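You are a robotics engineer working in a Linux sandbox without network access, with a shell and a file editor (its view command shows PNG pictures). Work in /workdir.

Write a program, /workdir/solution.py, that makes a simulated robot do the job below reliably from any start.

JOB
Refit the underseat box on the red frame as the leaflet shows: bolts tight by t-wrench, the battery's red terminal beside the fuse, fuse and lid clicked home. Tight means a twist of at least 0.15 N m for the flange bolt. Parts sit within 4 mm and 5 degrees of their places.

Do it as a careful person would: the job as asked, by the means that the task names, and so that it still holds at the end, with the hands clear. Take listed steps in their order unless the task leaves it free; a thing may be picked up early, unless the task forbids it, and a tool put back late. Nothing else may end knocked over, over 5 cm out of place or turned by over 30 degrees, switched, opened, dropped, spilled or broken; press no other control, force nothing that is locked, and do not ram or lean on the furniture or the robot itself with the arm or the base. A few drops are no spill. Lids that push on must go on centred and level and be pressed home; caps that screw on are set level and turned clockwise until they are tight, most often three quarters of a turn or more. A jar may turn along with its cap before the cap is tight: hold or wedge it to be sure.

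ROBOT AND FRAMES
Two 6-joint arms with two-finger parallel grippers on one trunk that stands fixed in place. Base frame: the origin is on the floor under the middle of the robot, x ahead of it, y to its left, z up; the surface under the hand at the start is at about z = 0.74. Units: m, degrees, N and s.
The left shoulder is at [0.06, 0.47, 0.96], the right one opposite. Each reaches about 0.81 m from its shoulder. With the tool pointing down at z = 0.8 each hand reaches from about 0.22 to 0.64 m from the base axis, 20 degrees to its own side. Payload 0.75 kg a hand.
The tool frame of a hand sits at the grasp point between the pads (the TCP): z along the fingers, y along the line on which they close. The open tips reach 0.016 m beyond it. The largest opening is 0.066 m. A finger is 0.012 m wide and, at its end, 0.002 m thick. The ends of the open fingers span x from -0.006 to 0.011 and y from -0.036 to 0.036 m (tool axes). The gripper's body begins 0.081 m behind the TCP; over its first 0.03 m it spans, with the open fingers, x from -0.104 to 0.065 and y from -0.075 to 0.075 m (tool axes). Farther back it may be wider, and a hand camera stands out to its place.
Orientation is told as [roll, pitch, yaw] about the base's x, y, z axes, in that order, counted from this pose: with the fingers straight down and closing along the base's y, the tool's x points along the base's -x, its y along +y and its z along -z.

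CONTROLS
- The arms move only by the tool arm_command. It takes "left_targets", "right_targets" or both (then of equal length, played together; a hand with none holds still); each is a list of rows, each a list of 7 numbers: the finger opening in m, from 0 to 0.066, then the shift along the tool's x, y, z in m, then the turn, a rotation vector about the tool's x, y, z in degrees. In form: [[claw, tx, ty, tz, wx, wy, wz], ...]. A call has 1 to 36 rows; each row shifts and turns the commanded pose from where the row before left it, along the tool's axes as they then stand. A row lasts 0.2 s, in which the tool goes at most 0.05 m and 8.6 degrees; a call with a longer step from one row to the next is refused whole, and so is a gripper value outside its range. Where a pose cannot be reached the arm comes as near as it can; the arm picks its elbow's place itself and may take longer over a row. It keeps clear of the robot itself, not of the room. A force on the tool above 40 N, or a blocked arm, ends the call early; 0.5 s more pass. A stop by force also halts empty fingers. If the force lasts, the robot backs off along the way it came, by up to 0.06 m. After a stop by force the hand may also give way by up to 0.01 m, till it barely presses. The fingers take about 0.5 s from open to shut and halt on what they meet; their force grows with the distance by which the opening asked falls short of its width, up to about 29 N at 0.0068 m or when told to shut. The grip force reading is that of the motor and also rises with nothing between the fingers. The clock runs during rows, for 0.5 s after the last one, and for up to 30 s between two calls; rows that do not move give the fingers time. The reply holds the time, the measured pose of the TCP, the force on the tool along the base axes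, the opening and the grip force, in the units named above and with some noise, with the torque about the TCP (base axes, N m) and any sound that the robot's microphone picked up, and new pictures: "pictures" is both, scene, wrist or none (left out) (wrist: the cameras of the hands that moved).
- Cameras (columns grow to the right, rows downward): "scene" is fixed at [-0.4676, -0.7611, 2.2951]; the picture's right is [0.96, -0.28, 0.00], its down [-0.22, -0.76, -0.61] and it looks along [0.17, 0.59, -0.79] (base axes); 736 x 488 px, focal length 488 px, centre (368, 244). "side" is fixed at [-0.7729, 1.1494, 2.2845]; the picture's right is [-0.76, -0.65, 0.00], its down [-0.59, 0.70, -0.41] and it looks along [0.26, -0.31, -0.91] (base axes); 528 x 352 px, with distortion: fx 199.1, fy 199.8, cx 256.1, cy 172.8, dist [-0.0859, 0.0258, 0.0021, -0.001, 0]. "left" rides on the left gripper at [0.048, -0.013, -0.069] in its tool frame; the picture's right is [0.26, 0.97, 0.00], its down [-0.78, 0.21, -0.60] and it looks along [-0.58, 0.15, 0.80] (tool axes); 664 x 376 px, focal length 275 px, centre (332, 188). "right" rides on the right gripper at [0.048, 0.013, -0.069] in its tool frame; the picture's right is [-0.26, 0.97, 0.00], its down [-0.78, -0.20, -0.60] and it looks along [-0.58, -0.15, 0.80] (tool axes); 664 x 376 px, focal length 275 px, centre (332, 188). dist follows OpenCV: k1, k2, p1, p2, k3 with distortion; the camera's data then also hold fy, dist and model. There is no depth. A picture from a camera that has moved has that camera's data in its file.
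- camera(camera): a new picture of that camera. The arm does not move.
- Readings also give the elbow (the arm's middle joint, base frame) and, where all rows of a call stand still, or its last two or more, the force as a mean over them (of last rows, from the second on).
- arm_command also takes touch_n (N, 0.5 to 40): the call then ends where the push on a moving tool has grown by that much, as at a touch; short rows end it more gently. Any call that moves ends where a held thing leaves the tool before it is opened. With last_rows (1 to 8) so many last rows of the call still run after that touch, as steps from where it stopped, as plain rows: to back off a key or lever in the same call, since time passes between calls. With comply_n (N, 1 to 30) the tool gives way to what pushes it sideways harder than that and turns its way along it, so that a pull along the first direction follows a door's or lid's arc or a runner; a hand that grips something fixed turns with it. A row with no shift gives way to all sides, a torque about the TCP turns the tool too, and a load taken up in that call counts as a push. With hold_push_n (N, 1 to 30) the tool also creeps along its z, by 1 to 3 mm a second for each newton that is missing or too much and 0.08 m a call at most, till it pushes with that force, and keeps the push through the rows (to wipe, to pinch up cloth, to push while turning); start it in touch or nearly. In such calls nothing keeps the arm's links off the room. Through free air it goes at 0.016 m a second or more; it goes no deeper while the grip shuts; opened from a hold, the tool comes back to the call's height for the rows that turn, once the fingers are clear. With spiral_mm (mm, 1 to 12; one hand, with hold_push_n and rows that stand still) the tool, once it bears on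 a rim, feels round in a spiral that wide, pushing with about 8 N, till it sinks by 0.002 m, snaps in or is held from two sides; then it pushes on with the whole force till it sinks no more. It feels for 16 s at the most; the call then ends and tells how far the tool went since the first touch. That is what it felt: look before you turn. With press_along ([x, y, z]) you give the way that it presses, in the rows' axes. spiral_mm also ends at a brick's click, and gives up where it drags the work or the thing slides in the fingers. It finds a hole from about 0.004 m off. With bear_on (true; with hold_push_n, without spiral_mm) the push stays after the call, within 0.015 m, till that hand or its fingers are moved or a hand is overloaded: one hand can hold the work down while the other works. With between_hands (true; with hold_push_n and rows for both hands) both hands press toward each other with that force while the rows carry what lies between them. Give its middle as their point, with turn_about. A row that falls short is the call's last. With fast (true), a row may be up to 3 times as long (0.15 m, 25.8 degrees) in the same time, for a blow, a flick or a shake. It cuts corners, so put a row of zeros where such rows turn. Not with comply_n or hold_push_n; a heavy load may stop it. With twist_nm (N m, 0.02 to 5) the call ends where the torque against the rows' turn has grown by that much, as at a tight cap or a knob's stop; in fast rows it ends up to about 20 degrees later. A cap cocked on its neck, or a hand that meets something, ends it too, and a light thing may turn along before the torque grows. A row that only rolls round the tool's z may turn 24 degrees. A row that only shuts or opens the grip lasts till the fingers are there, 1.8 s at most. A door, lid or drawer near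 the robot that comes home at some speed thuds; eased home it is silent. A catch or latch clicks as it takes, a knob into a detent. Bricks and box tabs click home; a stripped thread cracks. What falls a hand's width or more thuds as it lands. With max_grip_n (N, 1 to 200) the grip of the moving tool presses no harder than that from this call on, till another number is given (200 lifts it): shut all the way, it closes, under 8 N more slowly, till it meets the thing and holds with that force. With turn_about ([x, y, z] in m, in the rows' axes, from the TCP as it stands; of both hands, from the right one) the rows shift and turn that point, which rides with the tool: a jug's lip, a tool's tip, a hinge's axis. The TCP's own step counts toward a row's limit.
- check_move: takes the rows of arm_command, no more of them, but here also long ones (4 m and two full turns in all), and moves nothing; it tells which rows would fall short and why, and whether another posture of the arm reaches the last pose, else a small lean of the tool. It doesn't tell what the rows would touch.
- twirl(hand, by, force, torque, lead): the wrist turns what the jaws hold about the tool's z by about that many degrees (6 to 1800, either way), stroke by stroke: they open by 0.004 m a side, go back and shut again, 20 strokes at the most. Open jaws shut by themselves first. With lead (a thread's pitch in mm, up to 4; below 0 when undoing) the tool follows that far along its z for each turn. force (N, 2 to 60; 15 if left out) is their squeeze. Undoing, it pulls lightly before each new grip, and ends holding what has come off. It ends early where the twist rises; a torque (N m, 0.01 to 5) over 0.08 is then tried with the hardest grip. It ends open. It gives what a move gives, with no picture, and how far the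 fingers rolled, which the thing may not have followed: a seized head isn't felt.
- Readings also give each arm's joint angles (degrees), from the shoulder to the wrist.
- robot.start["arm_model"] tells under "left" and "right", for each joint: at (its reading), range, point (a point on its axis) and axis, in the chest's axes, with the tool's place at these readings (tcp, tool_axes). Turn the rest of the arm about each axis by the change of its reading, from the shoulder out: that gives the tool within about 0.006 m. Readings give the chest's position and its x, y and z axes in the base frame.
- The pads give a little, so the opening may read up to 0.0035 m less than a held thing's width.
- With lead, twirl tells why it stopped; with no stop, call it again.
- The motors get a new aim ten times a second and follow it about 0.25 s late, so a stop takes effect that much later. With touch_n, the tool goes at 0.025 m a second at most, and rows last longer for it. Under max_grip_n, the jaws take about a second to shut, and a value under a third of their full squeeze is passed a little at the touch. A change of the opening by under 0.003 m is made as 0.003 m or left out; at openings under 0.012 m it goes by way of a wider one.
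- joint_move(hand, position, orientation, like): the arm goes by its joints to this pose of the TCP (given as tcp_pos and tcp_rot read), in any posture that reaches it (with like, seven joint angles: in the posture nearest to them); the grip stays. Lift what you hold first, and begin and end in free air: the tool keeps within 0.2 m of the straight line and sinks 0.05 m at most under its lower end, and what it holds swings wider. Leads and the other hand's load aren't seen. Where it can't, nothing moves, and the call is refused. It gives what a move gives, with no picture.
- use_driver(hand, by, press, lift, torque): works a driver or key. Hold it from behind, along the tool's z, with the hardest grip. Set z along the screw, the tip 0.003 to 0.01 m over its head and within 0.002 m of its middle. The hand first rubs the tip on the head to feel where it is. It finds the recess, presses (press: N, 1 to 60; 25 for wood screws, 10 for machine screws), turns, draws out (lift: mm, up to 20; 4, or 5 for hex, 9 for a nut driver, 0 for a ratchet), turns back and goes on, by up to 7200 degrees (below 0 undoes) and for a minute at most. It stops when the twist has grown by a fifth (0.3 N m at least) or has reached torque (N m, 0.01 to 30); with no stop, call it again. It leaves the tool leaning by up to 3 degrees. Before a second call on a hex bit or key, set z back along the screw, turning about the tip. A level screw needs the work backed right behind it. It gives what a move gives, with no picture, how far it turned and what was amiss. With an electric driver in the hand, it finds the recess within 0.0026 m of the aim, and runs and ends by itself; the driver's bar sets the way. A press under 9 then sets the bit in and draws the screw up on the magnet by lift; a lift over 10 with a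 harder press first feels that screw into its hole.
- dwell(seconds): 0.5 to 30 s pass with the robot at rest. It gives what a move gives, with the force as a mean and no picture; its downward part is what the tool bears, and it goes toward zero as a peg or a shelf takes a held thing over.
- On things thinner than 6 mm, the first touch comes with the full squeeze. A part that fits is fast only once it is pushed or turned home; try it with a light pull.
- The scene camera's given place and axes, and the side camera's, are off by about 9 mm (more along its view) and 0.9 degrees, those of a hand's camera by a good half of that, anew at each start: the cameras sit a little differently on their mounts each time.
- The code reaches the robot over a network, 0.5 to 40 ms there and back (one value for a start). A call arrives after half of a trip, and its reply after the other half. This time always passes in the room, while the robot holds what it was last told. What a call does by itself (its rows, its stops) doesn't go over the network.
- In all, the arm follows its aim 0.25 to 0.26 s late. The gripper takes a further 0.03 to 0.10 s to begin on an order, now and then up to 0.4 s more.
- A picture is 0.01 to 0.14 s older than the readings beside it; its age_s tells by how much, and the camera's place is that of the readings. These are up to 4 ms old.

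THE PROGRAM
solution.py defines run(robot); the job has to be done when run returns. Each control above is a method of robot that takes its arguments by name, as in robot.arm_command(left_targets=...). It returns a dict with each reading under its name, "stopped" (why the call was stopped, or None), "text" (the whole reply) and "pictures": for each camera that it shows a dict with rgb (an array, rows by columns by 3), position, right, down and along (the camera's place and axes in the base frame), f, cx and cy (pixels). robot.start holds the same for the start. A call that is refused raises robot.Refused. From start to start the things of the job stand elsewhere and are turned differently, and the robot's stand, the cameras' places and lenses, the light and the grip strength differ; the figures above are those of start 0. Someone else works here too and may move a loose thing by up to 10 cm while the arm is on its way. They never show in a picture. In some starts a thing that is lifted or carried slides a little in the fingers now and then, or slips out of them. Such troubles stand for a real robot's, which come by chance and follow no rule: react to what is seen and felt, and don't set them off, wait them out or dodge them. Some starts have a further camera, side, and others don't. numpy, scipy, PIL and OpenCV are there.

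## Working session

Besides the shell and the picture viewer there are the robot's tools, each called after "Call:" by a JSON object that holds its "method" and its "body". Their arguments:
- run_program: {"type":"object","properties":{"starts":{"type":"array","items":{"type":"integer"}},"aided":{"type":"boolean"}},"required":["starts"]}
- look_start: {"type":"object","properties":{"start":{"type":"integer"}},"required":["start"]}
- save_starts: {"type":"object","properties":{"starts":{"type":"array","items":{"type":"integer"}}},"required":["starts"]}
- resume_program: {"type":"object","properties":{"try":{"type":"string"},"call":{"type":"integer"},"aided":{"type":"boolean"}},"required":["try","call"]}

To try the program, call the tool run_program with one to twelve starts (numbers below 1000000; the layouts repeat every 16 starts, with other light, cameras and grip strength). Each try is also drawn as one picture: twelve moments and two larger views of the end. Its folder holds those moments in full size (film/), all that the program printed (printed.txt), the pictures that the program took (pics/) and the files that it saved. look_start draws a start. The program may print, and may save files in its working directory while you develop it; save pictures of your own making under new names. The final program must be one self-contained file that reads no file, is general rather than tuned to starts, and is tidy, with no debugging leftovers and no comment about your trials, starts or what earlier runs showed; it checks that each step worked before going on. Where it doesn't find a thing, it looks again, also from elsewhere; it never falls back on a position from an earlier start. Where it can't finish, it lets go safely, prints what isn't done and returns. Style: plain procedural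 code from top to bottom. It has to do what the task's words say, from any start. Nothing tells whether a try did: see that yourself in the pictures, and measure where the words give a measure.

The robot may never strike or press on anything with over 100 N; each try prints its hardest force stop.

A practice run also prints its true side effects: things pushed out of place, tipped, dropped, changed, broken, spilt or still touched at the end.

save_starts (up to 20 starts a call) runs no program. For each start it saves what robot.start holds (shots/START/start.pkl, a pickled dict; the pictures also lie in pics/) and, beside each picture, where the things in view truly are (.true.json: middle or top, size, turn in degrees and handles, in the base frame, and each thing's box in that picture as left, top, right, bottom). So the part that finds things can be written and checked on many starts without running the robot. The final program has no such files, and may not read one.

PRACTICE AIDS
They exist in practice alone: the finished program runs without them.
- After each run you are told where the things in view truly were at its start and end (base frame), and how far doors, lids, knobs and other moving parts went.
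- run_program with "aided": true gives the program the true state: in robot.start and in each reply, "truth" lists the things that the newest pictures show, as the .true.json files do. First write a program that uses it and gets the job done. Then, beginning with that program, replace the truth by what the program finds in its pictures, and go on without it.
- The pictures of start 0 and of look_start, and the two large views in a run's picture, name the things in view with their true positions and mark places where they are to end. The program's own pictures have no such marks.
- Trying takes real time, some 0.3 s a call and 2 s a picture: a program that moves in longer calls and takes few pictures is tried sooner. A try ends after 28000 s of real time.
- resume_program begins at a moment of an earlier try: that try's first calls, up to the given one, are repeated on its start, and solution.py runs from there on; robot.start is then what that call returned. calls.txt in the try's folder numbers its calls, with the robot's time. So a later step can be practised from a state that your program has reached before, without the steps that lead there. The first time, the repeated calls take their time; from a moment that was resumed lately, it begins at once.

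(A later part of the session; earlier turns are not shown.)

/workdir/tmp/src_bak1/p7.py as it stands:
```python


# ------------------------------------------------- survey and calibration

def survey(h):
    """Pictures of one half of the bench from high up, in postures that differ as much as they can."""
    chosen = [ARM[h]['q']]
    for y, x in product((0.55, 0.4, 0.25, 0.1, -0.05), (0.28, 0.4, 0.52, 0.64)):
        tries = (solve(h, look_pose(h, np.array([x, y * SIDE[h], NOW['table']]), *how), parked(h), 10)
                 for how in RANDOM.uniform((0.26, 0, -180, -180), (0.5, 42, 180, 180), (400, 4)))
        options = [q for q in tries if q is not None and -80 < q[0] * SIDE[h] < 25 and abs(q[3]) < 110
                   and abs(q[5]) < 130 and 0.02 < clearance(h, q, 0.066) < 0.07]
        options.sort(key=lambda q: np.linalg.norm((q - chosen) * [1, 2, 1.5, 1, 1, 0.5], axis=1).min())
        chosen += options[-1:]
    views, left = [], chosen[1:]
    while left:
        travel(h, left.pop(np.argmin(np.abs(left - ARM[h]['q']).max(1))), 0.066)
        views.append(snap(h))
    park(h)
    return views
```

```bash
cd /workdir; cat src/p5.py src/p6.py src/p7.py
```

```text
# -------------------------------------------------- the things, in millimetres

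def mirrored(half):
    """The outline of a thing whose half at positive y is given from its low x to its high x."""
    return np.array([(x, -y) for x, y in half] + list(half)[::-1], float)


def both(part):
    return [part(1), part(-1)]


HOLES = np.array([(-181.7, -50), (-181.7, 50), (181.7, -85), (181.7, 85)])
PLATES = ((-199, -165), (-79, 79)), ((165, 199), (-114, 114))
PLATE_TOP, BOX_RISE, COLLAR_TOP = 118.8, 14, 110
FRAME = shape(8, *[prism(rectangle(*plate), 112, PLATE_TOP) for plate in PLATES],
              *both(lambda s: rod((-175, 78 * s, 100), (-10, 110 * s, 100), 9)),
              *both(lambda s: rod((-10, 110 * s, 100), (128, 123 * s, 100), 9)),
              *both(lambda s: rod((186, 119 * s, 10), (186, 119 * s, 100), 9)),
              *both(lambda s: rod((-188, 78 * s, 10), (-188, 78 * s, 100), 9)),
              *[marking(ring(3, 12, *hole), PLATE_TOP) for hole in HOLES])

RIM = mirrored([(-163.5, 52), (-159.4, 69.5), (-136, 78.4), (0.6, 101.6), (143, 115.6), (158, 109), (164.5, 93)])
SOCKET = np.array([-70.8, -51.9, 73.6])
BOX = shape(5, marking(RIM, 109.4), marking(rectangle((-58, -53.5), (-86, 86)), 99.5),
            marking(rectangle((-161.5, -152.6), (-45, 45)), 99.5),
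            marking([(-166, 65), (-196.5, 65), (-196.5, -65), (-166, -65)], 109.4, False),
            marking([(166, 100), (196.5, 100), (196.5, -100), (166, -100)], 109.4, False),
            marking(rectangle((-11.2, 11.2), (-14.3, 14.3)) + SOCKET[:2], SOCKET[2]),
            marking(rectangle((-8.6, 8.6), (-11.6, 11.6)) + SOCKET[:2], SOCKET[2]),
            *[marking(ring(r, 16, *hole), COLLAR_TOP) for hole in HOLES for r in (3.7, 8.9)])
THREAD = shape(1, marking(ring(2.9, 16), 0))
COLLAR = shape(1.5, marking(ring(3.7, 16), 0), marking(ring(8.9, 24), 0))
BOX_HULL = shape(20, *[marking(RIM * (1 - (109.4 - z) * np.array([4, 7]) / 1e4), z) for z in (0, 20, 42, 64, 86, 109.4)],
                 marking(rectangle((-196.5, -166), (-65, 65)), 104), marking(rectangle((166, 196.5), (-100, 100)), 104))
BATTERY = shape(4, prism(rectangle((-19, 19), (-56, 56)), 0, 85),
                marking(rectangle((-17, 7), (-55, -32.5)), 86.7), marking(rectangle((-17, 7), (32.5, 55)), 86.7))
LID_EDGE = mirrored([(-53.2, 52), (-48.5, 65), (-33.3, 71.8), (53, 86.2)])
LID = shape(4, marking(LID_EDGE, 3), marking(rectangle((-42.7, 4), (-35.5, 35.5)), 3.3),
            marking([(-30.5, -35.5), (-30.5, 35.5)], 3.3, False), prism(rectangle((16, 26), (-25.5, 25.5)), 3, 15))
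FUSE = shape(1.5, prism(rectangle((-7, 7), (-10, 10)), 0, 22), prism(rectangle((-7.8, 7.8), (-10.6, 10.6)), 22, 34))
BOLT = shape(1.5, prism(ring(5.77, 6), 1.3, 9), prism(ring(7, 24), 0, 1.3, True), prism(ring(2.5, 16), -10, 0, True))
BOLT_CLOSE = shape(1, prism(ring(5.7, 6), 1.3, 8.4), marking(ring(5, 6), 9), prism(ring(6.9, 24), 0, 1.3, True),
                   prism(ring(2.5, 16), -10, 0, True))
WRENCH = shape(4, prism(ring(8.2, 24), 0, 29, True), prism(ring(4.5, 24), 29, 155, True),
               rod((-90, 0, 159.5), (90, 0, 159.5), 4.5))
RACK = shape(4, prism(rectangle((-30, 30), (-105, 105)), 0, 7.7), prism(rectangle((-13, 13), (-88.5, 50.5)), 7.7, 21.5),
             *[marking(ring(2.4, 8, 0, y), 21.5) for y in (-73, -37, -1, 35)])
STAND_FLOOR, STAND_TOP, LEAFLET_SLOPE = 8, 57, 54
STAND = shape(3, prism(rectangle((-18, 18), (-18, 18)), 8, STAND_TOP), marking(ring(9.8, 24), STAND_TOP))
TRUNK = block(np.eye(4), (-250, 187), (-650, 650), (0, 855))
UNSEEN = [TRUNK, block(np.eye(4), (150, 900), (-900, 900), (0, 935)), block(np.eye(4), (720, 900), (-900, 900), (0, 1100)),
          block(np.eye(4), (-600, 600), (-1200, -620), (0, 2000))]    # where the hands stay out until they have looked


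def frame_blocks(T):
    tubes = [block(T @ pose(rz(turn * s), [0, 0.111 * s, 0]), xs, (-10, 10), (90, 110))
             for s in (1, -1) for turn, xs in ((11, (-200, 0)), (4.5, (0, 195)))]
    legs = [block(T @ shift(np.array([x, y * s, 0]) * MM), (-9, 9), (-9, 9), (0, 110))
            for s in (1, -1) for x, y in ((186, 119), (-188, 78))]
    plates = [block(T, *plate, (90, PLATE_TOP)) for plate in PLATES]
    return tubes + legs + plates + [block(T, (-205, 205), (-135, 135), (0, 10))]


def box_blocks(T):
    walls = []
    for a, b in zip(RIM, np.roll(RIM, -1, 0)):
        wall = T @ pose(rz(bearing(b - a)) @ rot(X, 4.5), np.r_[a, 109.4] * MM)
        walls.append(block(wall, (0, np.linalg.norm(b - a)), (0, 4), (-109.7, 0)))
    return walls + [block(T, (-197, -163), (-65, 65), (104, 110)), block(T, (164, 197), (-100, 100), (104, 110)),
                    block(T, (-58, -53.5), (-88, 88), (0, 99.5)), block(T, (-162, -152.6), (-45, 45), (90, 99.5)),
                    block(T, (-82, -58), (-66.2, -37.6), (0, SOCKET[2])), block(T, (-155, 155), (-70, 70), (0, 4.4))]


def battery_blocks(T):
    return [block(T, (-19.5, 19.5), (-56.5, 56.5), (0, 85))] + both(
        lambda s: block(T @ shift(Y * 0.044 * s), (-11, 1), (-6, 6), (0, 94)))


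def lid_blocks(T):
    return [block(T, (-53, 53), (-86, 86), (0, 3)), block(T, (16, 26), (-26, 26), (0, 19))]


def fuse_blocks(T):
    return [block(T, (-7.8, 7.8), (-10.6, 10.6), (0, 34))]


def bolt_blocks(T):
    return [block(T, (-7, 7), (-7, 7), (0, 9)), block(T, (-2.5, 2.5), (-2.5, 2.5), (-10, 0))]


def wrench_blocks(T):
    return [block(T, (-5, 5), (-5, 5), (0, 164)), block(T, (-8.2, 8.2), (-8.2, 8.2), (0, 29)),
            block(T, (-91, 91), (-5, 5), (154.5, 164.5))]


def stand_blocks(T):
    return [block(T, (-28, 28), (-32, 32), (0, 8)), block(T, (-18, 18), (-18, 18), (0, STAND_TOP))]


def rack_blocks(T):
    screws = [block(T @ shift(np.array([x, y, 0]) * MM), (-3, 3), (-3, 3), (0, 10.7))
              for x, y in product((-22.5, 22.5), (-96, 96))]
    return screws + [block(T, (-30, 30), (-105, 105), (0, 7.7)), block(T, (-13, 13), (-88.5, 50.5), (0, 21.5))]


# ------------------------------------------------ ways to hold and to move them

def tool_on(R, point, pad=PAD):
    """The pose of a tool that is turned by R and has its pads at a point."""
    return pose(R, point - R @ pad)


def facing(direction, closing):
    """The turn of a tool that points along a direction and closes along another."""
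    z = unit(direction)
    y = unit(closing - z * (z @ closing))
    return np.c_[np.cross(y, z), y, z]


def grips(point, closing, leans, width, gap, dislike=0.0, direction=-Z, seats=True):
    """Grips on a point of a thing (mm), leaning about the line on which the fingers close. The fingers
    read `width` on it and open by `gap` to take it; `seats` tells if it can be fitted in such a grip."""
    return [dict(tool=tool_on(facing(rot(closing, -lean) @ direction, s * closing), np.array(point) * MM),
                 width=width * MM, gap=gap * MM, dislike=dislike + 0.4 * (min(abs(lean), 60) / 45) ** 2, seats=seats)
            for lean in leans for s in (1, -1)]


def wall_grips(xs, depth):
    """Grips on the long walls of the box, `depth` under their rim."""
    found = []
    for x, side in product(xs, (1, -1)):
        y, beyond = np.interp([x, x + 1], *RIM[:len(RIM) // 2].T) * -1
        R = rz(bearing([1, beyond - y]) * side) @ rot(X, -4.5 * side)
        point = np.array([x, side * (y - 2), 109.4]) - depth * R[:, 2]
        found += grips(point, R[:, 1] * side, range(-30, 31, 10), 3.5, 30, abs(x - np.mean(xs)) / 40, -R[:, 2])
    return found


LEANS = list(product([0], (0, -8, 8, -15, 15)))
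SKEWS = list(product((0, -15, 15, -30, 30), (0, -12, 12)))
KIND = dict(
    frame=dict(model=FRAME, blocks=frame_blocks, centre=(0, 0, 110)),
    rack=dict(model=RACK, blocks=rack_blocks, centre=(0, 0, 10)),
    stand=dict(model=STAND, blocks=stand_blocks, centre=(0, 0, STAND_TOP)),
    wrench=dict(model=WRENCH, blocks=wrench_blocks, mass=0.19, centre=(0, 0, 120), rests=[np.eye(3)]),
    box=dict(model=BOX, hull=BOX_HULL, blocks=box_blocks, mass=0.5, centre=(0, 0, 50), rests=[np.eye(3)], rise=0.04,
             doubt=[1, 1, 1, 4, 1, 1], skews=[(0, 0)], grips=wall_grips((-12, 14, 40), 24)),
    battery=dict(model=BATTERY, blocks=battery_blocks, mass=0.45, centre=(0, 0, 42), rests=[np.eye(3)], rise=0.04,
                 doubt=[2, 1, 2, 2, 3, 2], skews=LEANS,
                 grips=grips((0, 0, 70), X, (-42, -35, -25, -12, 0, 12, 25, 35, 42), 38.5, 60)),
    lid=dict(model=LID, blocks=lid_blocks, mass=0.05, centre=(5, 0, 3), rests=[np.eye(3)], rise=0.04,
             doubt=[2, 1, 2, 2, 3, 2], skews=LEANS,
             grips=grips((21, 0, 11), X, (-42, -35, -25, -12, 0, 12, 25, 35, 42), 9, 26)),
    fuse=dict(model=FUSE, blocks=fuse_blocks, mass=0.01, centre=(0, 0, 17), rests=[ry(87), np.eye(3)], rise=0.035,
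              lies=[ry(87), ry(101), ry(73), ry(88) @ rz(90), ry(0), ry(180)], doubt=[1, 0.5, 1, 1, 4, 3], skews=SKEWS,
              grips=grips((0, 0, 28), Y, (-30, -20, -10, 0, 10, 20, 30), 20.5, 34)
              + grips((0, 0, 27), Y, (-43, 43), 20.5, 34, seats=False)
              + grips((0, 0, 24), Y, (-115, -90, -65, 65, 90, 115), 20.5, 34, seats=False)
              + grips((0, 0, 24), X, (-115, -90, -65, -43, 43, 65, 90, 115), 15, 28, 0.3, seats=False)
              + grips((0, 0, 17), Z, (-25, 0, 25), 33.5, 48, 1.5, X, False)
              + grips((0, 0, 17), Z, (-25, 0, 25), 33.5, 48, 1.5, -X, False)),
    bolt=dict(model=BOLT, blocks=bolt_blocks, mass=0.01, centre=(0, 0, 3), rests=[ry(106)], rise=0.035,
              lies=[ry(106) @ rz(30), ry(100), ry(65) @ rz(15), ry(180)],
              doubt=[0.8, 0.5, 0.8, 2, 4, 3], skews=SKEWS,
              grips=grips((0, 0, 3.5), Y, (22, 35, 48, 55, 60, 63), 12.6, 24)[1::2]
              + grips((0, 0, 3.5), Y, (35, 50, 63, 80, 93, 106, 120, 137, 150), 12.6, 24, seats=False)
              + grips((0, 0, 3.5), Y, (65, 80, 93, 106, 120, 137, 150), 12.6, 19, 1, seats=False)
              + grips((0, 0, -7), Y, (80, 106, 128, 148), 4.3, 12, 1.5, seats=False)
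              + grips((0, 0, -0.5), Z, (-20, 0, 20), 18.5, 28, 2, X, False)))


def kind(name):
    return KIND[name.split()[0]]


def outline(name):
    points = kind(name).get('hull', kind(name)['model'])['points']
    return points[::len(points) // (500 if name == 'box' else 150) + 1]


def resting(model, R, place):
    """The pose of a shape that is turned by R and lies on the surface at `place`."""
    points = model['points'] @ R.T
    return pose(R, place - [*(points[:, :2].min(0) + points[:, :2].max(0)) / 2, min(points[:, 2].min(), 0)])


def effort(h, name, poses, grip, gap):
    """How awkward it is to lead a thing through some poses in a grip; infinite where it can't be done."""
    tools = [P @ grip['tool'] for P in poses]
    q = solve(h, tools[0], parked(h)) if abs(tools[0][2, 1]) < 0.3 and tools[0][2, 2] < -0.4 else None
    rest = None if q is None else trace(h, q, tools[1:])
    if rest is None:
        return np.inf
    qs, skip = np.array([q] + rest), (name, 'other arm', 'load')
    room = least_room(h, qs, gap, skip, 0.002)
    if room < 0.0005:
        return np.inf
    around = least_room(h, qs, gap, skip + ('table',), 0.012)
    wants = (40 - qs[:, 2].min()) / 15, (25 - np.abs(qs[:, 4]).min()) / 8, (0.006 - room) / 0.002, (0.014 - around) / 0.007
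    return grip['dislike'] + np.sum(np.maximum(wants, 0) ** 2)


def lifts(P, height):
    return [up(z) @ P for z in np.linspace(0.003, height, int(height / 0.04) + 2)]


def rest_places(name, near):
    """Poses in which a thing can be put down on the way: on the table and clear of the rest."""
    spots = NOW['spots'][distances(NOW['spots'], (name, 'table')) > 0.025]
    reach = np.array([np.linalg.norm(spots - SHOULDER[h], axis=1) for h in HANDS])
    room = np.minimum(distances(spots + 0.05 * Z, (name, 'table')), 0.09)
    wishes = [reach.max(0), np.linalg.norm(spots - near, axis=1), *np.abs(reach - 0.55)]
    places = []
    for R, yaw in product(kind(name)['rests'], range(0, 360, 20)):
        P = resting(kind(name)['model'], rz(yaw) @ R, np.zeros(3))
        points = at(P, outline(name))
        chosen = []
        for wish in wishes:
            order = np.argsort(wish - 3 * room + 0.2 * wishes[0])[:150]
            spot = next((s for s in spots[order] if distances(points + s, (name, 'table')).min() > 0.008), None)
            if spot is not None and all(np.linalg.norm(spot - other) > 0.05 for other in chosen):
                chosen.append(spot)
        places += [shift(spot) @ P for spot in chosen]
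    return places


def efforts(h, name, grip, endings, places):
    """The effort of fitting a thing by each of the endings in a grip, and of having it at each place."""
    return np.array([effort(h, name, way, grip, grip['width'] + 0.005) if grip['seats'] else np.inf for way in endings]
                    + [effort(h, name, lifts(P, kind(name)['rise']), grip, grip['gap']) for P in places])


def plan(name, P, endings, chance=0.0):
    """How to take a thing at P so that it gets to its place with the least effort, directly or by way of
    places where it is taken anew. Gives the hand, the grip, the tool's pose, those places and what is
    left to do from each. With no endings the thing only has to be put aside."""
    keys = [(h, grip) for h in HANDS for grip in kind(name)['grips']]
    places, n = rest_places(name, P[:3, 3]), len(endings)
    table = np.array([efforts(h, name, grip, endings, places) for h, grip in keys])
    left = np.r_[np.zeros(n), np.full(len(places), np.inf if n else 0)]
    for _ in range(3 if n else 0):
        left[n:] = (table[:, n:] + (table + left).min(1, keepdims=True)).min(0) + 3
    if name.startswith('bolt'):
        P = pose(rz(bearing(P[:3, 2])) @ ry(slant(P[:3, 2])), P[:3, 3])
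    spins = range(0, 360, 20) if name.startswith('bolt') and P[2, 2] < -0.9 else [0]
    options = []
    for (k, (h, grip)), spin, (yaw, lean) in product(enumerate(keys), spins, kind(name)['skews']):
        skew = abs(yaw) / 8 + abs(lean) / 5
        bound = (table[k] + left)[n if skew else 0:].min(initial=np.inf) + skew + RANDOM.uniform(0, chance)
        S = P @ pose(rz(spin))
        T = S @ grip['tool']
        S = about(at(T, PAD), rz(yaw) @ rot(np.cross(Z, T[:3, 1]), lean)) @ S
        options.append((bound, h, dict(grip, seats=grip['seats'] and not skew), S))
    best = (np.inf,)
    for bound, h, grip, S in sorted(options, key=lambda option: option[0]):
        if bound + grip['dislike'] < best[0]:
            total = bound + effort(h, name, lifts(S, kind(name)['rise']), grip, grip['gap'])
            best = min(best, (total, h, grip, S @ grip['tool']), key=lambda b: b[0])
    if np.isinf(best[0]):
        raise Failed('no hand can bring the %s to its place' % name)
    return (*best[1:], places, left)


# ------------------------------------------------- survey and calibration

def survey():
    for h in HANDS[::-1]:
        park(h)
    WORLD['unseen'] = UNSEEN
    views = survey_half('left') + survey_half('right')
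    del WORLD['unseen']
    return views


def survey_half(h):
    """Pictures of one half of the bench from high up, in postures that differ as much as they can."""
    chosen = [ARM[h]['q']]
    for y, x in product((0.55, 0.4, 0.25, 0.1, -0.05), (0.28, 0.4, 0.52, 0.64)):
        tries = (solve(h, look_pose(h, np.array([x, y * SIDE[h], NOW['table']]), *how), parked(h), 10)
                 for how in RANDOM.uniform((0.26, 0, -180, -180), (0.5, 42, 180, 180), (400, 4)))
        options = [q for q in tries if q is not None and -80 < q[0] * SIDE[h] < 25 and abs(q[3]) < 110
                   and abs(q[5]) < 130 and 0.02 < clearance(h, q, 0.066) < 0.07]
        options.sort(key=lambda q: np.linalg.norm((q - chosen) * [1, 2, 1.5, 1, 1, 0.5], axis=1).min())
        chosen += options[-1:]
    views, left = [], chosen[1:]
    while left:
        travel(h, left.pop(np.argmin(np.abs(left - ARM[h]['q']).max(1))), 0.066)
        views.append(snap(h))
    park(h)
    return views
```

```bash
cd /workdir; cat src/p7a.py src/p7b.py src/p7c.py
```

```text
def plan_view(view, image, corner, size, z, pixel):
    """An image of a view as seen from above on the level z: rows run along x, columns along y.
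    Gives it, the part of it that the view covers, and the map from it to the picture."""
    camera = view['camera']
    to_picture = LENS @ camera[:3, :3].T @ np.c_[Y * pixel, X * pixel, np.r_[corner, z] - camera[:3, 3]]
    flat, free = (cv2.warpPerspective(layer, to_picture, size[::-1], flags=cv2.INTER_LINEAR | cv2.WARP_INVERSE_MAP)
                  for layer in (image, view['free']))
    rows, columns = np.ogrid[:size[0], :size[1]]
    depth = to_picture[2, 0] * columns + to_picture[2, 1] * rows + to_picture[2, 2]
    return flat, (free > 0) & (depth > 0.02) & (depth < 0.65), to_picture


def features(view):
    """Marks that can be recognised from another side: their rays in the camera's frame, and their looks."""
    corner = on_plane(view['camera'], [[332, 130]], NOW['table'])[0, :2] - 0.4
    grey = cv2.cvtColor(view['rgb'], cv2.COLOR_RGB2GRAY)
    flat, covered, to_picture = plan_view(view, grey, corner, (800, 800), NOW['table'], MM)
    sift = cv2.SIFT_create(2500, contrastThreshold=0.008, edgeThreshold=8, enable_precise_upscale=True)
    found = sift.detect(cv2.GaussianBlur(flat, (0, 0), 0.6), cv2.erode(np.uint8(covered), np.ones((11, 11))))
    keys = [cv2.KeyPoint(*place, size, 0, 0, octave) for place, size, octave
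            in sorted({(k.pt, k.size, k.octave) for k in found}) if 2 < size < 18]
    if len(keys) < 2:
        return np.zeros((0, 3)), np.zeros((0, 128), np.float32)
    keys, looks = sift.compute(flat, keys)
    sights = unit(np.array([(*k.pt, 1) for k in keys]) @ (np.linalg.inv(LENS) @ to_picture).T)
    return sights, np.sqrt(looks / (looks.sum(1, keepdims=True) + 1e-9))


def matches(views):
    """The marks that two views share: for each, the two views' numbers and the two rays."""
    marks = [features(view) for view in views]
    ground = []
    for view, (sights, _) in zip(views, marks):
        d = sights @ view['camera'][:3, :3].T
        ground.append(view['camera'][:3, 3] + d * (NOW['table'] + 0.02 - view['camera'][2, 3]) / d[:, 2:])
    rows = []
    for i, j in combinations(range(len(views)), 2):
        if min(len(ground[i]), len(ground[j])) > 10 and apart(views[i]['camera'], views[j]['camera']) > 0.03:
            alike = marks[i][1] @ marks[j][1].T
            a = np.flatnonzero(alike.max(1) > 0.9)
            alike = alike[a] * (cdist(ground[i][a], ground[j]) < 0.12)
            b, first = alike.argmax(1), alike.max(1)
            mutual = first >= alike.max(0, initial=0)[b]
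            alike[np.arange(len(a)), b] = 0
            good = mutual & (first > 0.9) & (1 - first < 0.55 * (1 - alike.max(1)))
            if good.sum() > 7:
                rows += [(i, j, marks[i][0][k], marks[j][0][n], good.sum()) for k, n in zip(a[good], b[good])]
    return [np.array(column) for column in zip(*rows)]


def meetings(cameras, i, j, sights_i, sights_j):
    """Where the two rays of each match meet, by how many pixels they miss, and the pixels per m of height."""
    a, b = (np.einsum('nij,nj->ni', cameras[k, :3, :3], s) for k, s in ((i, sights_i), (j, sights_j)))
    base, normal = cameras[j, :3, 3] - cameras[i, :3, 3], np.cross(a, b)
    square = np.sum(normal ** 2, 1) + 1e-6
    far_a, far_b = (np.sum(np.cross(base, d) * normal, 1) / square for d in (b, a))
    points = cameras[i, :3, 3] + (a * far_a[:, None] + base + b * far_b[:, None]) / 2
    spread = np.hypot(*(np.linalg.norm(np.cross(base, d), axis=1) for d in (a, b)))
    return points, FOCAL * np.sum(base * normal, 1) / spread, FOCAL * np.sqrt(square) / 0.5


def calibrate(views):
    """Find how each arm leans, how far its joints are off and how its camera sits, so that all views agree
    with each other and with a level bench. Gives the marks' places."""
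    i, j, sights_i, sights_j, shared = matches(views)
    doubt = np.tile([1.5, 1.5, 1, 0.3, 0.3, 0.02] + [1, 1, 1, 2.5, 2.5, 2] + [4, 4, 9, 0.3, 0.3, 0.3], 2)

    def observe(x):
        for h, part in zip(HANDS, x.reshape(2, 3, 6)):
            base = about(SHOULDER[h], rot(part[0, 3:], 1))
            bias = (fk(h, AHEAD) - base @ fk(h, AHEAD + part[1]))[:3, 3] + part[0, :3] * MM
            ARM[h].update(base=base, bias=bias, offsets=part[1], mount=MOUNT[h] @ twist(part[2]))
        cameras = np.array([tool_at(v['hand'], v['q']) @ ARM[v['hand']]['mount'] for v in views])
        points, misses, sharpness = meetings(cameras, i, j, sights_i, sights_j)
        return np.r_[misses, (points[:, 2] - NOW['table']) * sharpness], points

    x = np.zeros(36)
    for scale in (40, 25, 15, 10, 6, 4, 3, 2, 1.5, 1, 0.9, 0.8, 0.8, 0.8):
        slopes = np.transpose([observe(x + step)[0] for step in np.diag(doubt) * 0.01])
        errors, points = observe(x)
        slopes = (slopes - errors[:, None]) / 0.01
        on_bench = (np.abs(points[:, 2] - NOW['table']) < 0.004) * (scale < 1) * 0.5
        weights = np.r_[np.ones(len(i)), on_bench] / np.tile(1 + shared / 20, 2) / (1 + (errors / scale) ** 2) ** 2
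        x -= doubt * np.linalg.solve((slopes.T * weights) @ slopes + np.eye(36), (slopes.T * weights) @ errors + x / doubt)
    errors, points = observe(x)
    for view in views:
        place_view(view)
    good = np.abs(errors[:len(i)]) < 1
    return points[good]


# ----------------------------------------------------------- finding things

def plan_edges(view, corner, size, z, pixel, contrast):
    """The edges in a plan view: their strength, and a vector with twice the angle of their normal."""
    flat, covered, _ = plan_view(view, log_image(view), corner, size, z, pixel)
    yy, xy, xx = products(flat)
    strength = np.sqrt(xx + yy) + 1e-6
    return np.dstack([xx + yy, xx - yy, 2 * xy]) / (strength * (strength + contrast))[..., None], np.uint8(covered)


def edge_map(views, corner, size, z, pixel):
    """The edges that the views agree on at the level z."""
    total, count = np.zeros((*size, 2), np.float32), np.zeros((*size, 1), np.float32)
    for view in views:
        edges, covered = plan_edges(view, corner, size, z, pixel, 0.04)
        covered = cv2.erode(covered, np.ones((3, 3)))[..., None]
        total += edges[..., 1:] * covered
        count += covered
    return total / (count + 1)


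def peaks(image, window):
    found = np.argwhere((image == cv2.dilate(image, np.ones((window, window)))) & (image > 0))
    return found[np.argsort(-image[tuple(found.T)])]


def specks(views, centre, reach):
    """The places within `reach` where the views agree on something small, the most marked first."""
    pixel, z = 1.5 * MM, NOW['table'] + 0.009
    corner, size = np.asarray(centre[:2]) - reach, tuple(int(n) for n in 2 * reach * np.ones(2) / pixel)
    layers = []
    for view in views:
        edges, covered = plan_edges(view, corner, size, z, pixel, 0.1)
        edges = cv2.GaussianBlur(edges, (0, 0), 1.8)
        all_round = edges[..., 0] - np.hypot(edges[..., 1], edges[..., 2])
        layers.append(np.uint8(np.where(cv2.erode(covered, np.ones((9, 9))), np.clip(all_round * 500, 0, 254), 255)))
    layers = np.sort(layers, 0)
    count = np.sum(layers < 255, 0)
    median = np.take_along_axis(layers, count[None] // 2, 0)[0]
    return [np.r_[corner + cell * pixel, z] for cell in peaks(cv2.blur(np.float32(median * (count > 2)), (2, 2)), 9)]


def candidates(views, model, R, centre, reach, count, floor=0):
    """Where a shape, turned by R and then about the vertical, may lie within `reach` of a place: the
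    edges that it shows from above are matched with those of the views."""
    P = resting(model, R, np.zeros(3))
    above = dict(camera=pose(DOWN, 0.8 * Z), free=np.ones((HEIGHT, WIDTH)))
    points, normals, weights = seen_edges(above, model, P)
    near = np.abs(points[:, 2:] - points[:, 2]) < 0.0045
    chosen = near[np.argmax(near @ weights)]
    points, normals, weights = points[chosen], normals[chosen] * [-1, 1], weights[chosen]
    radius = np.linalg.norm(points[:, :2], axis=1).max()
    pixel = np.clip(radius / 40, MM, 2 * MM)
    half = int(radius / pixel) + 3
    corner = np.asarray(centre[:2]) - reach - half * pixel
    size = tuple(int(n) for n in 2 * (reach * np.ones(2) / pixel + half) + 1)
    edges = edge_map(views, corner, size, NOW['table'] + floor + points[:, 2].mean(), pixel)
    best, best_yaw = -1, 0
    for yaw in np.arange(0, 360, np.degrees(2.5 * pixel / radius)):
        template = np.zeros((2 * half + 1, 2 * half + 1, 2), np.float32)
        double = np.radians(2 * (bearing(normals.T) + yaw))
        cells = np.round(points @ rz(yaw).T / pixel).astype(int) + half
        np.add.at(template, (cells[:, 0], cells[:, 1]), np.c_[np.cos(double), np.sin(double)] * weights[:, None])
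        match = cv2.matchTemplate(edges, cv2.GaussianBlur(template, (0, 0), 0.8), cv2.TM_CCORR) / weights.sum()
        best, best_yaw = np.maximum(best, match), np.where(match > best, yaw, best_yaw)
    return [pose(rz(best_yaw[i, j]), np.r_[corner + (np.array([i, j]) + half) * pixel, NOW['table'] + floor]) @ P
            for i, j in peaks(best, 13)[:count]]


BOLTS = ['bolt %d' % n for n in (1, 2, 3, 4)]
BENCH = np.array([0.52, 0]), np.array([0.28, 0.66])    # the middle and the half size of what the hands can reach
SURE = 0.27                                            # a large thing that fits with this score is there
LIKELY, CERTAIN = 0.36, 0.45                           # the same for the likeness of a small one
COLOURS = np.array([[1, 1, 1], [2, 0, -2], [-1, 2, -1]]).T * [1 / 3, 0.7, 0.7]


def put(name, P):
    """Note where a thing is."""
    PLACE[name] = P
    WORLD[name] = kind(name)['blocks'](P)


def middle(name, P=None):
    return at(PLACE[name] if P is None else P, np.array(kind(name)['centre']) * MM)


def floors(place):
    """The heights above the table of what a small thing may lie on around a place."""
    heights = np.arange(30) * MM
    columns = [np.r_[xy, NOW['table'] + 0.5 * MM] + heights[:, None] * Z for xy in ring(6, 4) * MM + place[:2]]
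    return {(heights + MM)[distances(c, BOLTS + ['fuse', 'astray']) < 0].max(initial=0) for c in columns}


def redness(views, points):
    colours = [cv2.remap(view['rgb'], np.float32(project(view['camera'], points))[None], None, cv2.INTER_LINEAR)
               for view in views]
    return np.mean(np.log(np.array(colours) + 25.0) @ [1, -0.5, -0.5])


def distinctness(view, model, T):
    """How much the colours within a shape's outline differ from all around it, and from those of wood."""
    pixels = np.clip(project(view['camera'], at(T, model['points'])), 0, [WIDTH - 1, HEIGHT - 1])
    corner = np.maximum(pixels.min(0) - 10, 0).astype(int)
    part = tuple(slice(a, int(b) + 10) for a, b in zip(corner, pixels.max(0)))[::-1]
    free, image = view['free'][part], log_image(dict(rgb=view['rgb'][part]))
    mask = np.zeros_like(free)
    for faces in model['solids']:
        own = (model['points'] @ faces[:, :3].T - faces[:, 3]).max(1) < 0.1 * MM
        cv2.fillConvexPoly(mask, cv2.convexHull(np.int32((pixels[own] - corner) * 8 + 0.5)), 1, shift=3)
    away = cv2.distanceTransform(1 - mask, cv2.DIST_L2, 3)
    inside, around = image[cv2.erode(mask, np.ones((3, 3))) * free > 0], image[(away > 2.5) & (away < 8)]
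    if min(len(inside), len(around)) < 10:
        return 0
    gaps = np.percentile(cdist(inside[::len(inside) // 300 + 1] @ COLOURS, around @ COLOURS), 3, axis=1)
    return 0.5 * np.mean(gaps / (gaps + 0.08)) - 0.3 * max(0, np.percentile(inside @ [1, 0, -1], 75))


def likeness(name, views, T):
    """The pose near T of the fuse or a bolt, and how well its edges and colours bear it out."""
    model = kind(name)['model']
    T, score = refine(views, model, T, [1, 1, 0.7, 3, 3, 6], (1.3, 1, 1, 0, 0, 0))
    return T, score + sum(distinctness(view, model, T) for view in views) / max(len(views), 1)


def fit_small(name, views, place):
    """The pose and likeness of a bolt or fuse that lies, in whatever way, close to a place."""
    K, views = kind(name), showing(views, place)[:3]
    grid = np.pad(lattice((-11, 11), (-11, 11), (0, 0), 1.4) / MM, ((0, 0), (0, 3)))
    found = []
    for R, floor in product(K['lies'], floors(place)):
        for yaw in range(0, 360 if abs(R[2, 2]) < 0.9 else 180, 18):
            T = resting(K['model'], rz(yaw) @ R, np.r_[place[:2], NOW['table'] + floor])
            scores = edge_scores(views, K['model'], T, grid, 1.3)[0]
            found.append((scores.max(), shift(grid[scores.argmax(), :3] * MM) @ T))
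    found.sort(key=lambda fit: -fit[0])
    P, score = max((likeness(name, views, T) for _, T in found[:8]), key=lambda fit: fit[1])
    centre = middle(name, P)
    misses = sum(np.linalg.norm(centre - other) < 0.008 for other in NOW['missed'])
    taken = distances(centre[None], ('table', 'astray', name))[0] < 0.002
    return P, 0 if taken or misses > 2 else score


def fit_large(name, views, P):
    """The pose of a thing that stands at about P, or there the other way round, and its score."""
    views, spread = showing(views, middle(name, P))[:6], [2.5, 2.5, 1, 0.3, 0.3, 1.5]
    P, score = max((refine(views, kind(name)['model'], P @ pose(rz(turn)), spread) for turn in (0, 180)),
                   key=lambda fit: fit[1])
    if name == 'battery' and views:
        pad = lattice((-16, 6), (34, 54), (86.7, 86.7), 4)
        if redness(views, at(P, pad)) > redness(views, at(P, pad * [1, -1, 1])):
            P, score = refine(views, BATTERY, P @ pose(rz(180)), spread)
    return P, score


def find_large(name, views, centre, reach):
    """Find a thing in the views within `reach` of a place; tells if it is there."""
    floor = STAND_FLOOR * MM * (name == 'wrench')
    fits = [fit_large(name, views, P) for P in candidates(views, kind(name)['model'], np.eye(3), centre, reach, 3, floor)]
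    P, score = max(fits, key=lambda fit: fit[1], default=(None, 0))
    print('   found', name, P is not None and desc(P), round(score, 2))  # DBG
    if score > SURE:
        put(name, P)
    return score > SURE


def find_small(names, views, centre, reach):
    """Look closer at each place where the views hint at the fuse or a bolt, until these are all found."""
    if names == ['fuse']:
        places = [middle('fuse', P) for P in candidates(views, FUSE, ry(87), centre, reach, 15, 0.003)]
    else:
        places = specks(views, centre, reach)[:int(20 + 60 * np.max(reach))]
    close, tried, fits = [], [], []
    for place in places:
        if sum(score > CERTAIN for _, score in fits) == len(names):
            break
        covered = distances(place + np.outer([0, 0.02], Z), ('table', 'rack', 'astray')).min() < 0.003
        if covered or any(np.linalg.norm(place - other) < 0.007 for other in tried):
            continue
        tried.append(place)
        if len(showing(close, place, 0.26)) < 2:
            close = close[-20:] + look(place, 0.19, 2, ('astray',), (0, 35))
        P, score = fit_small(names[0], close, place)
        print('   speck', names[0], (place * 1000).round(), desc(P), round(score, 2), NOW['is'](names[0], P))  # DBG
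        same = [fit for fit in fits if np.linalg.norm(middle(names[0], fit[0]) - middle(names[0], P)) < 0.011]
        if score > max([LIKELY] + [fit[1] for fit in same]):
            fits = [fit for fit in fits if not any(fit is other for other in same)] + [(P, score)]
    for name, (P, _) in zip(names, sorted(fits, key=lambda fit: -fit[1])):
        put(name, P)
    return len(fits) >= len(names)


def map_room(marks):
    """From the marks of the survey: the free part of the bench, the leaning leaflet and the room's side."""
    R = rz(wrap(bearing(PLACE['frame'][:3, 0]), 90))
    bench = marks[np.abs(marks[:, 2] - NOW['table']) < 0.002] @ R
    low, high = np.percentile(bench, (0.3, 99.7), axis=0) / MM
    NOW['spots'] = lattice((low[0] + 25, high[0] - 25), (low[1] + 25, high[1] - 25), [NOW['table'] / MM] * 2, 15) @ R.T
    side = min(-620, low[1] - 70, at(PLACE['box'], outline('box'))[:, 1].min() / MM - 70)
    WORLD['room'] = [TRUNK, block(np.eye(4), (-600, 600), (-1200, side), (0, 2000))]
    heights = marks[:, 2] - NOW['table']
    raised = marks[(heights > 0.025) & (heights < 0.13) & (distances(marks, ('table',)) > 0.02)] - Z * NOW['table']
    best = (0,)
    for yaw in np.arange(-40, 40, 0.5):
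        T = pose(rz(yaw) @ ry(-LEAFLET_SLOPE), Z * NOW['table'])
        local = raised @ T[:3, :3]
        for depth in local[::len(local) // 100 + 1, 2]:
            flat = local[np.abs(local[:, 2] - depth) < 0.003]
            best = max(best, (len(flat), T, flat), key=lambda b: b[0])
    if best[0] > 7:
        (_, right, front), (_, left, _) = np.percentile(best[2], (2, 98), axis=0) / MM
        foot = -front / np.tan(np.radians(LEAFLET_SLOPE))
        WORLD['room'].append(block(best[1], (foot, foot + 335), (min(right, left - 450), max(left, right + 450)),
                                   (front - 200, front + 6)))


def explore():
    """Calibrate the arms and find everything."""
    WORLD.clear()
    PLACE.clear()
    WORLD['room'] = UNSEEN
    views = survey()
    marks = calibrate(views)
    for name in ('frame', 'box', 'battery', 'lid', 'rack', 'wrench'):
        if not find_large(name, views, *BENCH):
            raise Failed('the %s was not found' % name)
    stand = pose(rz(bearing(PLACE['rack'][:3, 0])), np.r_[PLACE['wrench'][:2, 3], NOW['table']])
    put('stand', stand)
    map_room(marks)
    find_small(['fuse'], views, *BENCH)
    find_small(BOLTS, views, *BENCH)


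def seek(name):
    """Find a thing that isn't where it was: around that place, else anywhere on the bench."""
    def find(views, centre, reach):
        return find_small([name], views, centre, reach) if 'lies' in kind(name) else find_large(name, views, centre, reach)

    WORLD.pop(name, None)
    if name in PLACE:
        centre = np.r_[middle(name)[:2], NOW['table']]
        size = np.linalg.norm(outline(name) - np.array(kind(name)['centre']) * MM, axis=1).max() / MM
        WORLD['astray'] = [block(shift(centre), *[(-size - 100, size + 100)] * 2, (0, min(2 * size, 120)))]
    found = name in PLACE and find(look(centre, 0.3, 6, list(WORLD), (0, 30)), centre, 0.14) or find(survey(), *BENCH)
    WORLD.pop('astray', None)
    if not found:
        raise Failed('the %s was not found' % name)


def in_place(name, views):
    """Tell if the views show a thing about where it is believed to be, and note where exactly."""
    if 'lies' in kind(name):
        P, score = fit_small(name, views, middle(name))
    else:
        P, score = refine(showing(views, middle(name)), kind(name)['model'], PLACE[name], [3, 3, 0.5, 0.2, 0.2, 2.5])
    if views: print('   see', name, desc(P), round(score, 2), NOW['is'](name, P))  # DBG
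    there = score > (LIKELY if 'lies' in kind(name) else SURE)
    if there:
        put(name, P)
    return there


def locate(name):
    """Look where a thing is now, and also its large neighbours: someone may have moved them."""
    for attempt in range(3):
        if name in WORLD:
            views = look(middle(name), 0.16 if 'lies' in kind(name) else 0.22, 2, (name,))
            if in_place(name, views):
                break
        seek(name)
    else:
        raise Failed('the %s was not found' % name)
    for other in ('battery', 'lid'):
        if other != name and other not in FITTED and np.linalg.norm((middle(other) - middle(name))[:2]) < 0.27:
            if not (other in WORLD and (in_place(other, showing(views, middle(other), 0.3))
                                        or in_place(other, look(middle(other), 0.25, 2, (other,))))):
                seek(other)
```

```bash
cd /workdir; cat src/p8.py src/p9.py
```

```text
# ------------------------------------------------------ taking and putting

def lowest(h, T, gap, name, most=0.003):
    """The tool's pose T, raised just enough for the fingers to stay off what is around."""
    poses = [up(z) @ T for z in np.arange(0, most + 1e-6, 0.0005)]
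    return max(poses, key=lambda U: min(distances(at(U, hand_points(gap)), (name,)).min(), 0.0005))


def go_above(h, T, height, gap=None):
    """Travel to a place above T, in the posture that also reaches T."""
    travel(h, solve(h, up(height) @ T, solve(h, T, parked(h), 1.5), 1.5), gap)


def pinch(h, T, gap):
    """Lower the tool to T with the fingers open by `gap`, shut them and give their opening."""
    line(h, up(0.008) @ T, gap, step=0.008)
    learn(h)
    settle(h, up(0.008) @ T, tolerance=0.0007, tries=4)
    line(h, T, step=0.003)
    settle(h, T, tolerance=0.001, tries=2)
    return grip(h, 0)


def carry(h, name, I):
    """Note that a hand holds a thing, whose pose in the tool frame is I."""
    K = kind(name)
    hold(h, name, at(I, outline(name)), K['mass'], at(I, np.array(K['centre']) * MM))
    ARM[h]['inside'] = I
    WORLD.pop(name, None)


def held(h):
    """The pose of the thing in a hand."""
    return here(h) @ ARM[h]['inside']


def see_held(view, name, I):
    """The pose near I, in the tool frame, of a thing between the fingers, and its score."""
    fingers = [ConvexHull(part).equations * [1, 1, 1, -1] for part in finger_parts(view['gap'])]
    views = [dict(view, camera=ARM[view['hand']]['mount'], free=np.pad(np.ones((HEIGHT - 6, WIDTH - 6)), 3))]
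    if name not in BOLTS:
        return refine(views, kind(name)['model'], I, kind(name)['doubt'], solids=fingers, pivot=PAD)
    J, score = max((refine(views, BOLT_CLOSE, I @ pose(rz(spin)), kind(name)['doubt'], solids=fingers, pivot=PAD)
                    for spin in range(0, 60, 8)), key=lambda fit: fit[1])
    return J @ pose(rz(bearing((inv(J) @ I)[:3, 0]))), score


def check_hold(h):
    """Make sure that a hand still holds its thing, and see how it sits between the fingers."""
    name, how = ARM[h]['thing'], ARM[h]['grip']
    if abs(opening(h) - how['width']) > 0.0015 + 0.2 * how['width'] or opening(h) < 0.001:
        raise Failed('the %s is not well in the hand' % name)
    if how['seats']:
        I, score = see_held(snap(h), name, ARM[h]['inside'])
        print('   hold', name, desc(inv(ARM[h]['inside']) @ I), round(score, 2), opening(h), 'tilt %.0f' % slant((here(h) @ I)[:3, 2]), NOW['is'](name, here(h) @ I))  # DBG
        if score > 0.15:
            carry(h, name, I)


def take(h, name, how, T):
    """Pick a thing up from where it is known to be, with the tool at T."""
    K, P = kind(name), PLACE[name]
    q = solve(h, up(K['rise']) @ T, solve(h, T, parked(h)), 1.5)
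    travel(h, q, next((gap for gap in (0.066, 0.045) if clearance(h, q, gap) > 0.006), how['gap']))
    seen, score = refine([snap(h)], K['model'], P, [1.2, 1.2, 0.3, 0.3, 0.3, K['doubt'][5]], pull=0.005)
    print('   pre', name, h, desc(T), ((seen - P)[:3, 3] * 1000).round(1), round(score, 2), NOW['is'](name, seen))  # DBG
    if score < 0.1:
        raise Failed('the %s is not where it was' % name)
    T = seen @ inv(P) @ T
    put(name, seen)
    if pinch(h, lowest(h, T, how['gap'], name), how['gap']) < 0.001:
        NOW['missed'].append(middle(name))
        raise Failed('the fingers missed the %s' % name)
    ARM[h].update(grip=how, taken=goal(h))
    carry(h, name, shift((inv(here(h)) @ T)[:3, 3] * [1, 0, 1]) @ inv(how['tool']))
    line(h, up(K['rise']) @ T, step=0.008)
    check_hold(h)


def let_go(h, gap, rise):
    """Open the fingers and raise the hand."""
    hold(h)
    follow(h, [joints(h)], gap)
    line(h, up(rise) @ goal(h), step=0.008)


def put_down(h, P):
    """Set the held thing down at P."""
    name, gap = ARM[h]['thing'], ARM[h]['grip']['gap']
    T, rise = lowest(h, P @ inv(ARM[h]['inside']), gap, name), kind(name)['rise']
    print('   put down', name, desc(P))  # DBG
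    go_above(h, T, rise)
    line(h, T, step=0.005)
    put(name, P)
    let_go(h, gap, rise)


def ways_on(h, endings, places, left):
    """The effort of each way to go on with the thing in a hand, as it is seen to sit there or else as it was
    meant to: the endings, the places, and last of all putting it back."""
    name, how = ARM[h]['thing'], ARM[h]['grip']
    for tool in (inv(ARM[h]['inside']), how['tool']):
        costs = efforts(h, name, dict(how, tool=tool), endings, places) + left
        if np.isfinite(costs.min(initial=np.inf)):
            break
    return np.r_[costs, 1e3]


def where_taken(h):
    """The pose of the held thing with the hand back where it took it."""
    P = ARM[h]['taken'] @ ARM[h]['inside']
    heights = [at(T, outline(ARM[h]['thing']))[:, 2].min() for T in (P, PLACE[ARM[h]['thing']])]
    return up(max(0, heights[1] - heights[0])) @ P


def fetch(name, endings):
    """Bring a thing above its place, in a grip in which it can be fitted there; gives the hand and the
    ending that it can take. With no endings, the thing is put aside."""
    for leg in range(6):
        locate(name)
        h, how, T, places, left = plan(name, PLACE[name], endings, NOW['chance'])
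        park(OTHER[h])
        take(h, name, how, T)
        k = ways_on(h, endings, places, left).argmin()
        if k < len(endings):
            go_above(h, endings[k][0] @ inv(ARM[h]['inside']), (endings[k][-1] - endings[k][0])[2, 3])
            check_hold(h)
            return h, endings[k]
        put_down(h, (places + [where_taken(h)])[k - len(endings)])
        if not endings:
            return None
    raise Failed('the %s could not be brought into a good grip' % name)


def enter(h, P, mouth, entry, play, lever, check):
    """Lower the held thing toward P and by `entry` into an opening whose mouth is `mouth` above P.
    Where it lands on the rim, try again beside that place. Gives the tool's pose that takes it on to P."""
    ahead = unit((P @ inv(ARM[h]['inside']))[:3, :3] @ (Z - X) * [1, 1, 0] + 1e-9)
    beside = np.cross(Z, ahead)
    for a, b in [(0, 0), (-0.6, 0), *-ring(1.1, 6)[[1, 5, 3, 0, 2, 4]], *-ring(2, 7)]:
        I = ARM[h]['inside']
        T = shift((a * ahead + b * beside) * play) @ P @ inv(I)
        line(h, up(mouth + 0.0035) @ T, step=0.008)
        learn(h)
        settle(h, up(mouth + 0.0025) @ T, I[:3, 3], 0.3 * play + 0.0001, lever, 6)
        line(h, up(mouth - entry) @ T, step=0.003)
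        print('   enter', a, b, desc(inv(P) @ held(h)), NOW['spy'](h))  # DBG
        if held(h)[2, 3] < P[2, 3] + mouth - 0.35 * entry:
            return shift((here(h) - T)[:3, 3] * [1, 1, 0]) @ T
        line(h, up(mouth + 0.008) @ T, step=0.004)
        check(h)
    raise Failed('the %s does not go in' % ARM[h]['thing'])


# ------------------------------------------------------ the box and its parts

def hole(name, n, height):
    return at(PLACE[name], np.r_[HOLES[n], height] * MM)


def see_ring(views, model, point):
    """The middle of a hole or collar that is expected at a point."""
    T, score = refine(views, model, shift(point), [2, 2, 0.7, 0, 0, 0], (3, 2, 2, 1, 1, 0, 0, 0))
    print('   ring', ((T[:3, 3] - point) * 1000).round(1), round(score, 2))  # DBG
    if score < 0.15:
        raise Failed('a hole for a bolt is not seen')
    return T[:3, 3]


def see_box(x):
    """Look at the part of the box around x (mm), and note where the box is as seen from there."""
    views = look(at(PLACE['box'], np.array([x, 0, 105]) * MM), 0.2, 3, ('box', 'frame', 'battery'), (0, 40))
    B, score = refine(views, BOX, PLACE['box'], [2, 2, 1, 0.3, 0.2, 0.5])
    print('   box', desc(B), round(score, 2), NOW['is']('box', B))  # DBG
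    if score < SURE:
        raise Failed('the box is not seen on the frame')
    put('box', B)


def fit_box():
    """Clear the frame, note where two of its holes are, and lower the box into it."""
    seat = level(PLACE['frame']) @ up(BOX_RISE * MM)
    for name in ['fuse'] + BOLTS:
        if name in WORLD and cv2.pointPolygonTest(np.float32(RIM), at(inv(seat), middle(name))[:2] / MM, True) > -45:
            fetch(name, [])
    for n in {0, 2} - set(THREADS):
        views = look(hole('frame', n, PLATE_TOP), 0.15, 3, ('frame',), (0, 35))
        THREADS[n] = see_ring(views, THREAD, hole('frame', n, PLATE_TOP)), views
    first, second = THREADS[0][0], THREADS[2][0]
    R = rz(bearing(second - first) - bearing(HOLES[2] - HOLES[0]))
    seat = pose(R, (first + second) / 2 - R @ np.r_[(HOLES[0] + HOLES[2]) / 2, PLATE_TOP - BOX_RISE] * MM)
    h, _ = fetch('box', [lifts(up(0.02) @ seat, 0.125)])
    T = seat @ inv(ARM[h]['inside'])
    line(h, up(0.03) @ T, step=0.008)
    settle(h, up(0.03) @ T, ARM[h]['centre'], 0.0015, 0.15, 4)
    line(h, up(0.006) @ T, step=0.004)
    put('box', seat)
    let_go(h, 0.012, 0.06)
    see_box(0)
    if apart(PLACE['box'], seat) > 0.006 or angle(PLACE['box'], seat) > 2:
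        raise Failed('the box does not sit on the frame')
    FITTED.add('box')


def collar_error(n):
    """How far the n-th collar has to move to be over its hole, as seen from where the hole was seen."""
    thread, views = THREADS[n]
    park(OTHER[views[0]['hand']])
    above = thread + (COLLAR_TOP + BOX_RISE - PLATE_TOP) * MM * Z
    return (above - see_ring([look_again(view) for view in views], COLLAR, above)) * [1, 1, 0]


def drag_box(end, by):
    """Take the wall of the box near one of its ends, and shift it a little."""
    options = [(effort(h, 'box', lifts(PLACE['box'], 0.03), how, 0.014), h, how)
               for h in HANDS for how in wall_grips((105 * end, 120 * end), 4)]
    cost, h, how = min(options, key=lambda option: option[0])
    if np.isinf(cost):
        raise Failed('no hand reaches the end of the box')
    park(OTHER[h])
    T = PLACE['box'] @ how['tool']
    go_above(h, T, 0.03, 0.014)
    pinch(h, T, 0.014)
    slide = ((here(h) - T)[:3, 3] @ T[:3, 1]) * T[:3, 1]
    settle(h, shift((by - slide) * [1, 1, 0]) @ here(h), tolerance=0.0004, tries=5)
    let_go(h, 0.014, 0.03)


def line_up_box():
    """Bring the collars of the box over the frame's holes."""
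    for attempt in range(8):
        errors = {np.sign(HOLES[n][0]): collar_error(n) for n in THREADS}
        print('   line up', {k: (e * 1000).round(1) for k, e in errors.items()})  # DBG
        end = max(errors, key=lambda end: np.linalg.norm(errors[end]))
        if np.linalg.norm(errors[end]) < 0.0011 + 0.00015 * attempt:
            return
        see_box(140 * end)
        drag_box(end, 0.85 * errors[end])
    raise Failed('the box could not be lined up with the holes')


def start_bolt(n):
    """Set a bolt into the n-th hole and give it a first turn with the fingers."""
    name = BOLTS[n]
    collar = hole('box', n, COLLAR_TOP)
    seat = shift(see_ring(look(collar, 0.15, 3, ('box', 'frame'), (0, 40)), COLLAR, collar) + 0.0048 * Z)
    stages = (0, 0), (0, 20), (0, 40), (0.03, 40), (0.03, 20), (0.03, 0)
    endings = [[up(z) @ seat @ pose(rz(yaw - turn)) for z, turn in stages] for yaw in range(0, 360, 15)]
    h, way = fetch(name, endings)
    T = enter(h, way[0], 0.0052, 0.0065, 0.0012, 0.012, check_hold)
    foot = at(T, ARM[h]['inside'][:3, 3])
    qs = trace(h, ARM[h]['q'], [up(-0.003) @ about(foot, rz(-turn)) @ T for turn in range(5, 41, 5)])
    if qs is None or not follow(h, qs):
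        raise Failed('the %s cannot be turned' % name)
    print('   turned', desc(inv(seat) @ held(h)), NOW['spy'](h))  # DBG
    put(name, seat)
    let_go(h, 0.022, 0.03)
    views = look(middle(name), 0.13, 2, (name, 'box'), (25, 60))
    P, score = max((refine(views, BOLT, seat @ pose(rz(yaw)), [1, 1, 1, 3, 3, 8], solids=WORLD['box'])
                    for yaw in (0, 20, 40)), key=lambda fit: fit[1])
    print('   started', desc(inv(seat) @ P), round(score, 2), NOW['is'](name, P))  # DBG
    if score < 0.12 or slant(P[:3, 2]) > 8 or P[2, 3] > seat[2, 3] + 0.003:
        raise Failed('the %s does not stand in its hole' % name)
    put(name, pose(rz(bearing(P[:3, 0])), P[:3, 3]))
    FITTED.add(name)


def press_home(h, T, most):
    """Push the held thing down beyond T, a little more each time, until it is heard to click."""
    clicks = NOW['clicks']
    for depth in np.arange(0, most, 0.004):
        line(h, up(-depth) @ T, step=0.003)
        print('   press', depth, desc(held(h)), NOW['read'][h + '_wrist_force'])  # DBG
        if NOW['clicks'] > clicks:
            return
    raise Failed('the %s does not click home' % ARM[h]['thing'])


def fit_battery():
    """The battery's red terminal is at its low y, as is the fuse in the box."""
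    see_box(-110)
    seat = PLACE['box'] @ shift(np.array([-111.9, 0, 4.4]) * MM)
    h, _ = fetch('battery', [lifts(up(0.015) @ seat, 0.1)])
    T = enter(h, seat, 0.0296, 0.006, 0.002, 0.04, check_hold)
    low = next((z for z in (0.002, 0.005, 0.008, 0.012)
                if least_room(h, straight(h, ARM[h]['q'], up(z) @ T), 0.044, ('load',), 0.002) > 0.001), 0.015)
    line(h, up(low) @ T, step=0.004)
    print('   lowered', low, desc(inv(seat) @ held(h)), NOW['spy'](h))  # DBG
    put('battery', seat)
    let_go(h, 0.046, 0.05)
    views = look(middle('battery') + 0.045 * Z, 0.2, 2, ('box', 'battery'))
    P, score = refine(views, BATTERY, seat, [2, 2, 3, 2, 2, 2], solids=WORLD['box'])
    print('   fitted', desc(inv(seat) @ P), round(score, 2), NOW['is']('battery', P))  # DBG
    if score < 0.15 or apart(P, seat) > 0.004 or angle(P, seat) > 4:
        raise Failed('the battery does not sit in its well')
    FITTED.add('battery')


def fit_fuse():
    see_box(SOCKET[0])
    h, way = fetch('fuse', [lifts(PLACE['box'] @ pose(rz(yaw), (SOCKET - 14 * Z) * MM), 0.06) for yaw in (0, 180)])
    seat = up(-0.003) @ way[0]
    press_home(h, enter(h, seat, 0.014, 0.007, 0.0016, 0.015, check_hold), 0.028)
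    put('fuse', seat)
    FITTED.add('fuse')
    let_go(h, 0.03, 0.06)


def fit_lid():
    see_box(-107)
    seat = PLACE['box'] @ shift(np.array([-107, 0, 99.5]) * MM)
    h, _ = fetch('lid', [lifts(seat, 0.04)])
    I = ARM[h]['inside']
    line(h, up(0.014) @ seat @ inv(I), step=0.008)
    learn(h)
    settle(h, up(0.013) @ seat @ inv(I), I[:3, 3], 0.0005, 0.06)
    press_home(h, seat @ inv(I), 0.024)
    put('lid', seat)
    FITTED.add('lid')
    let_go(h, 0.026, 0.04)
```

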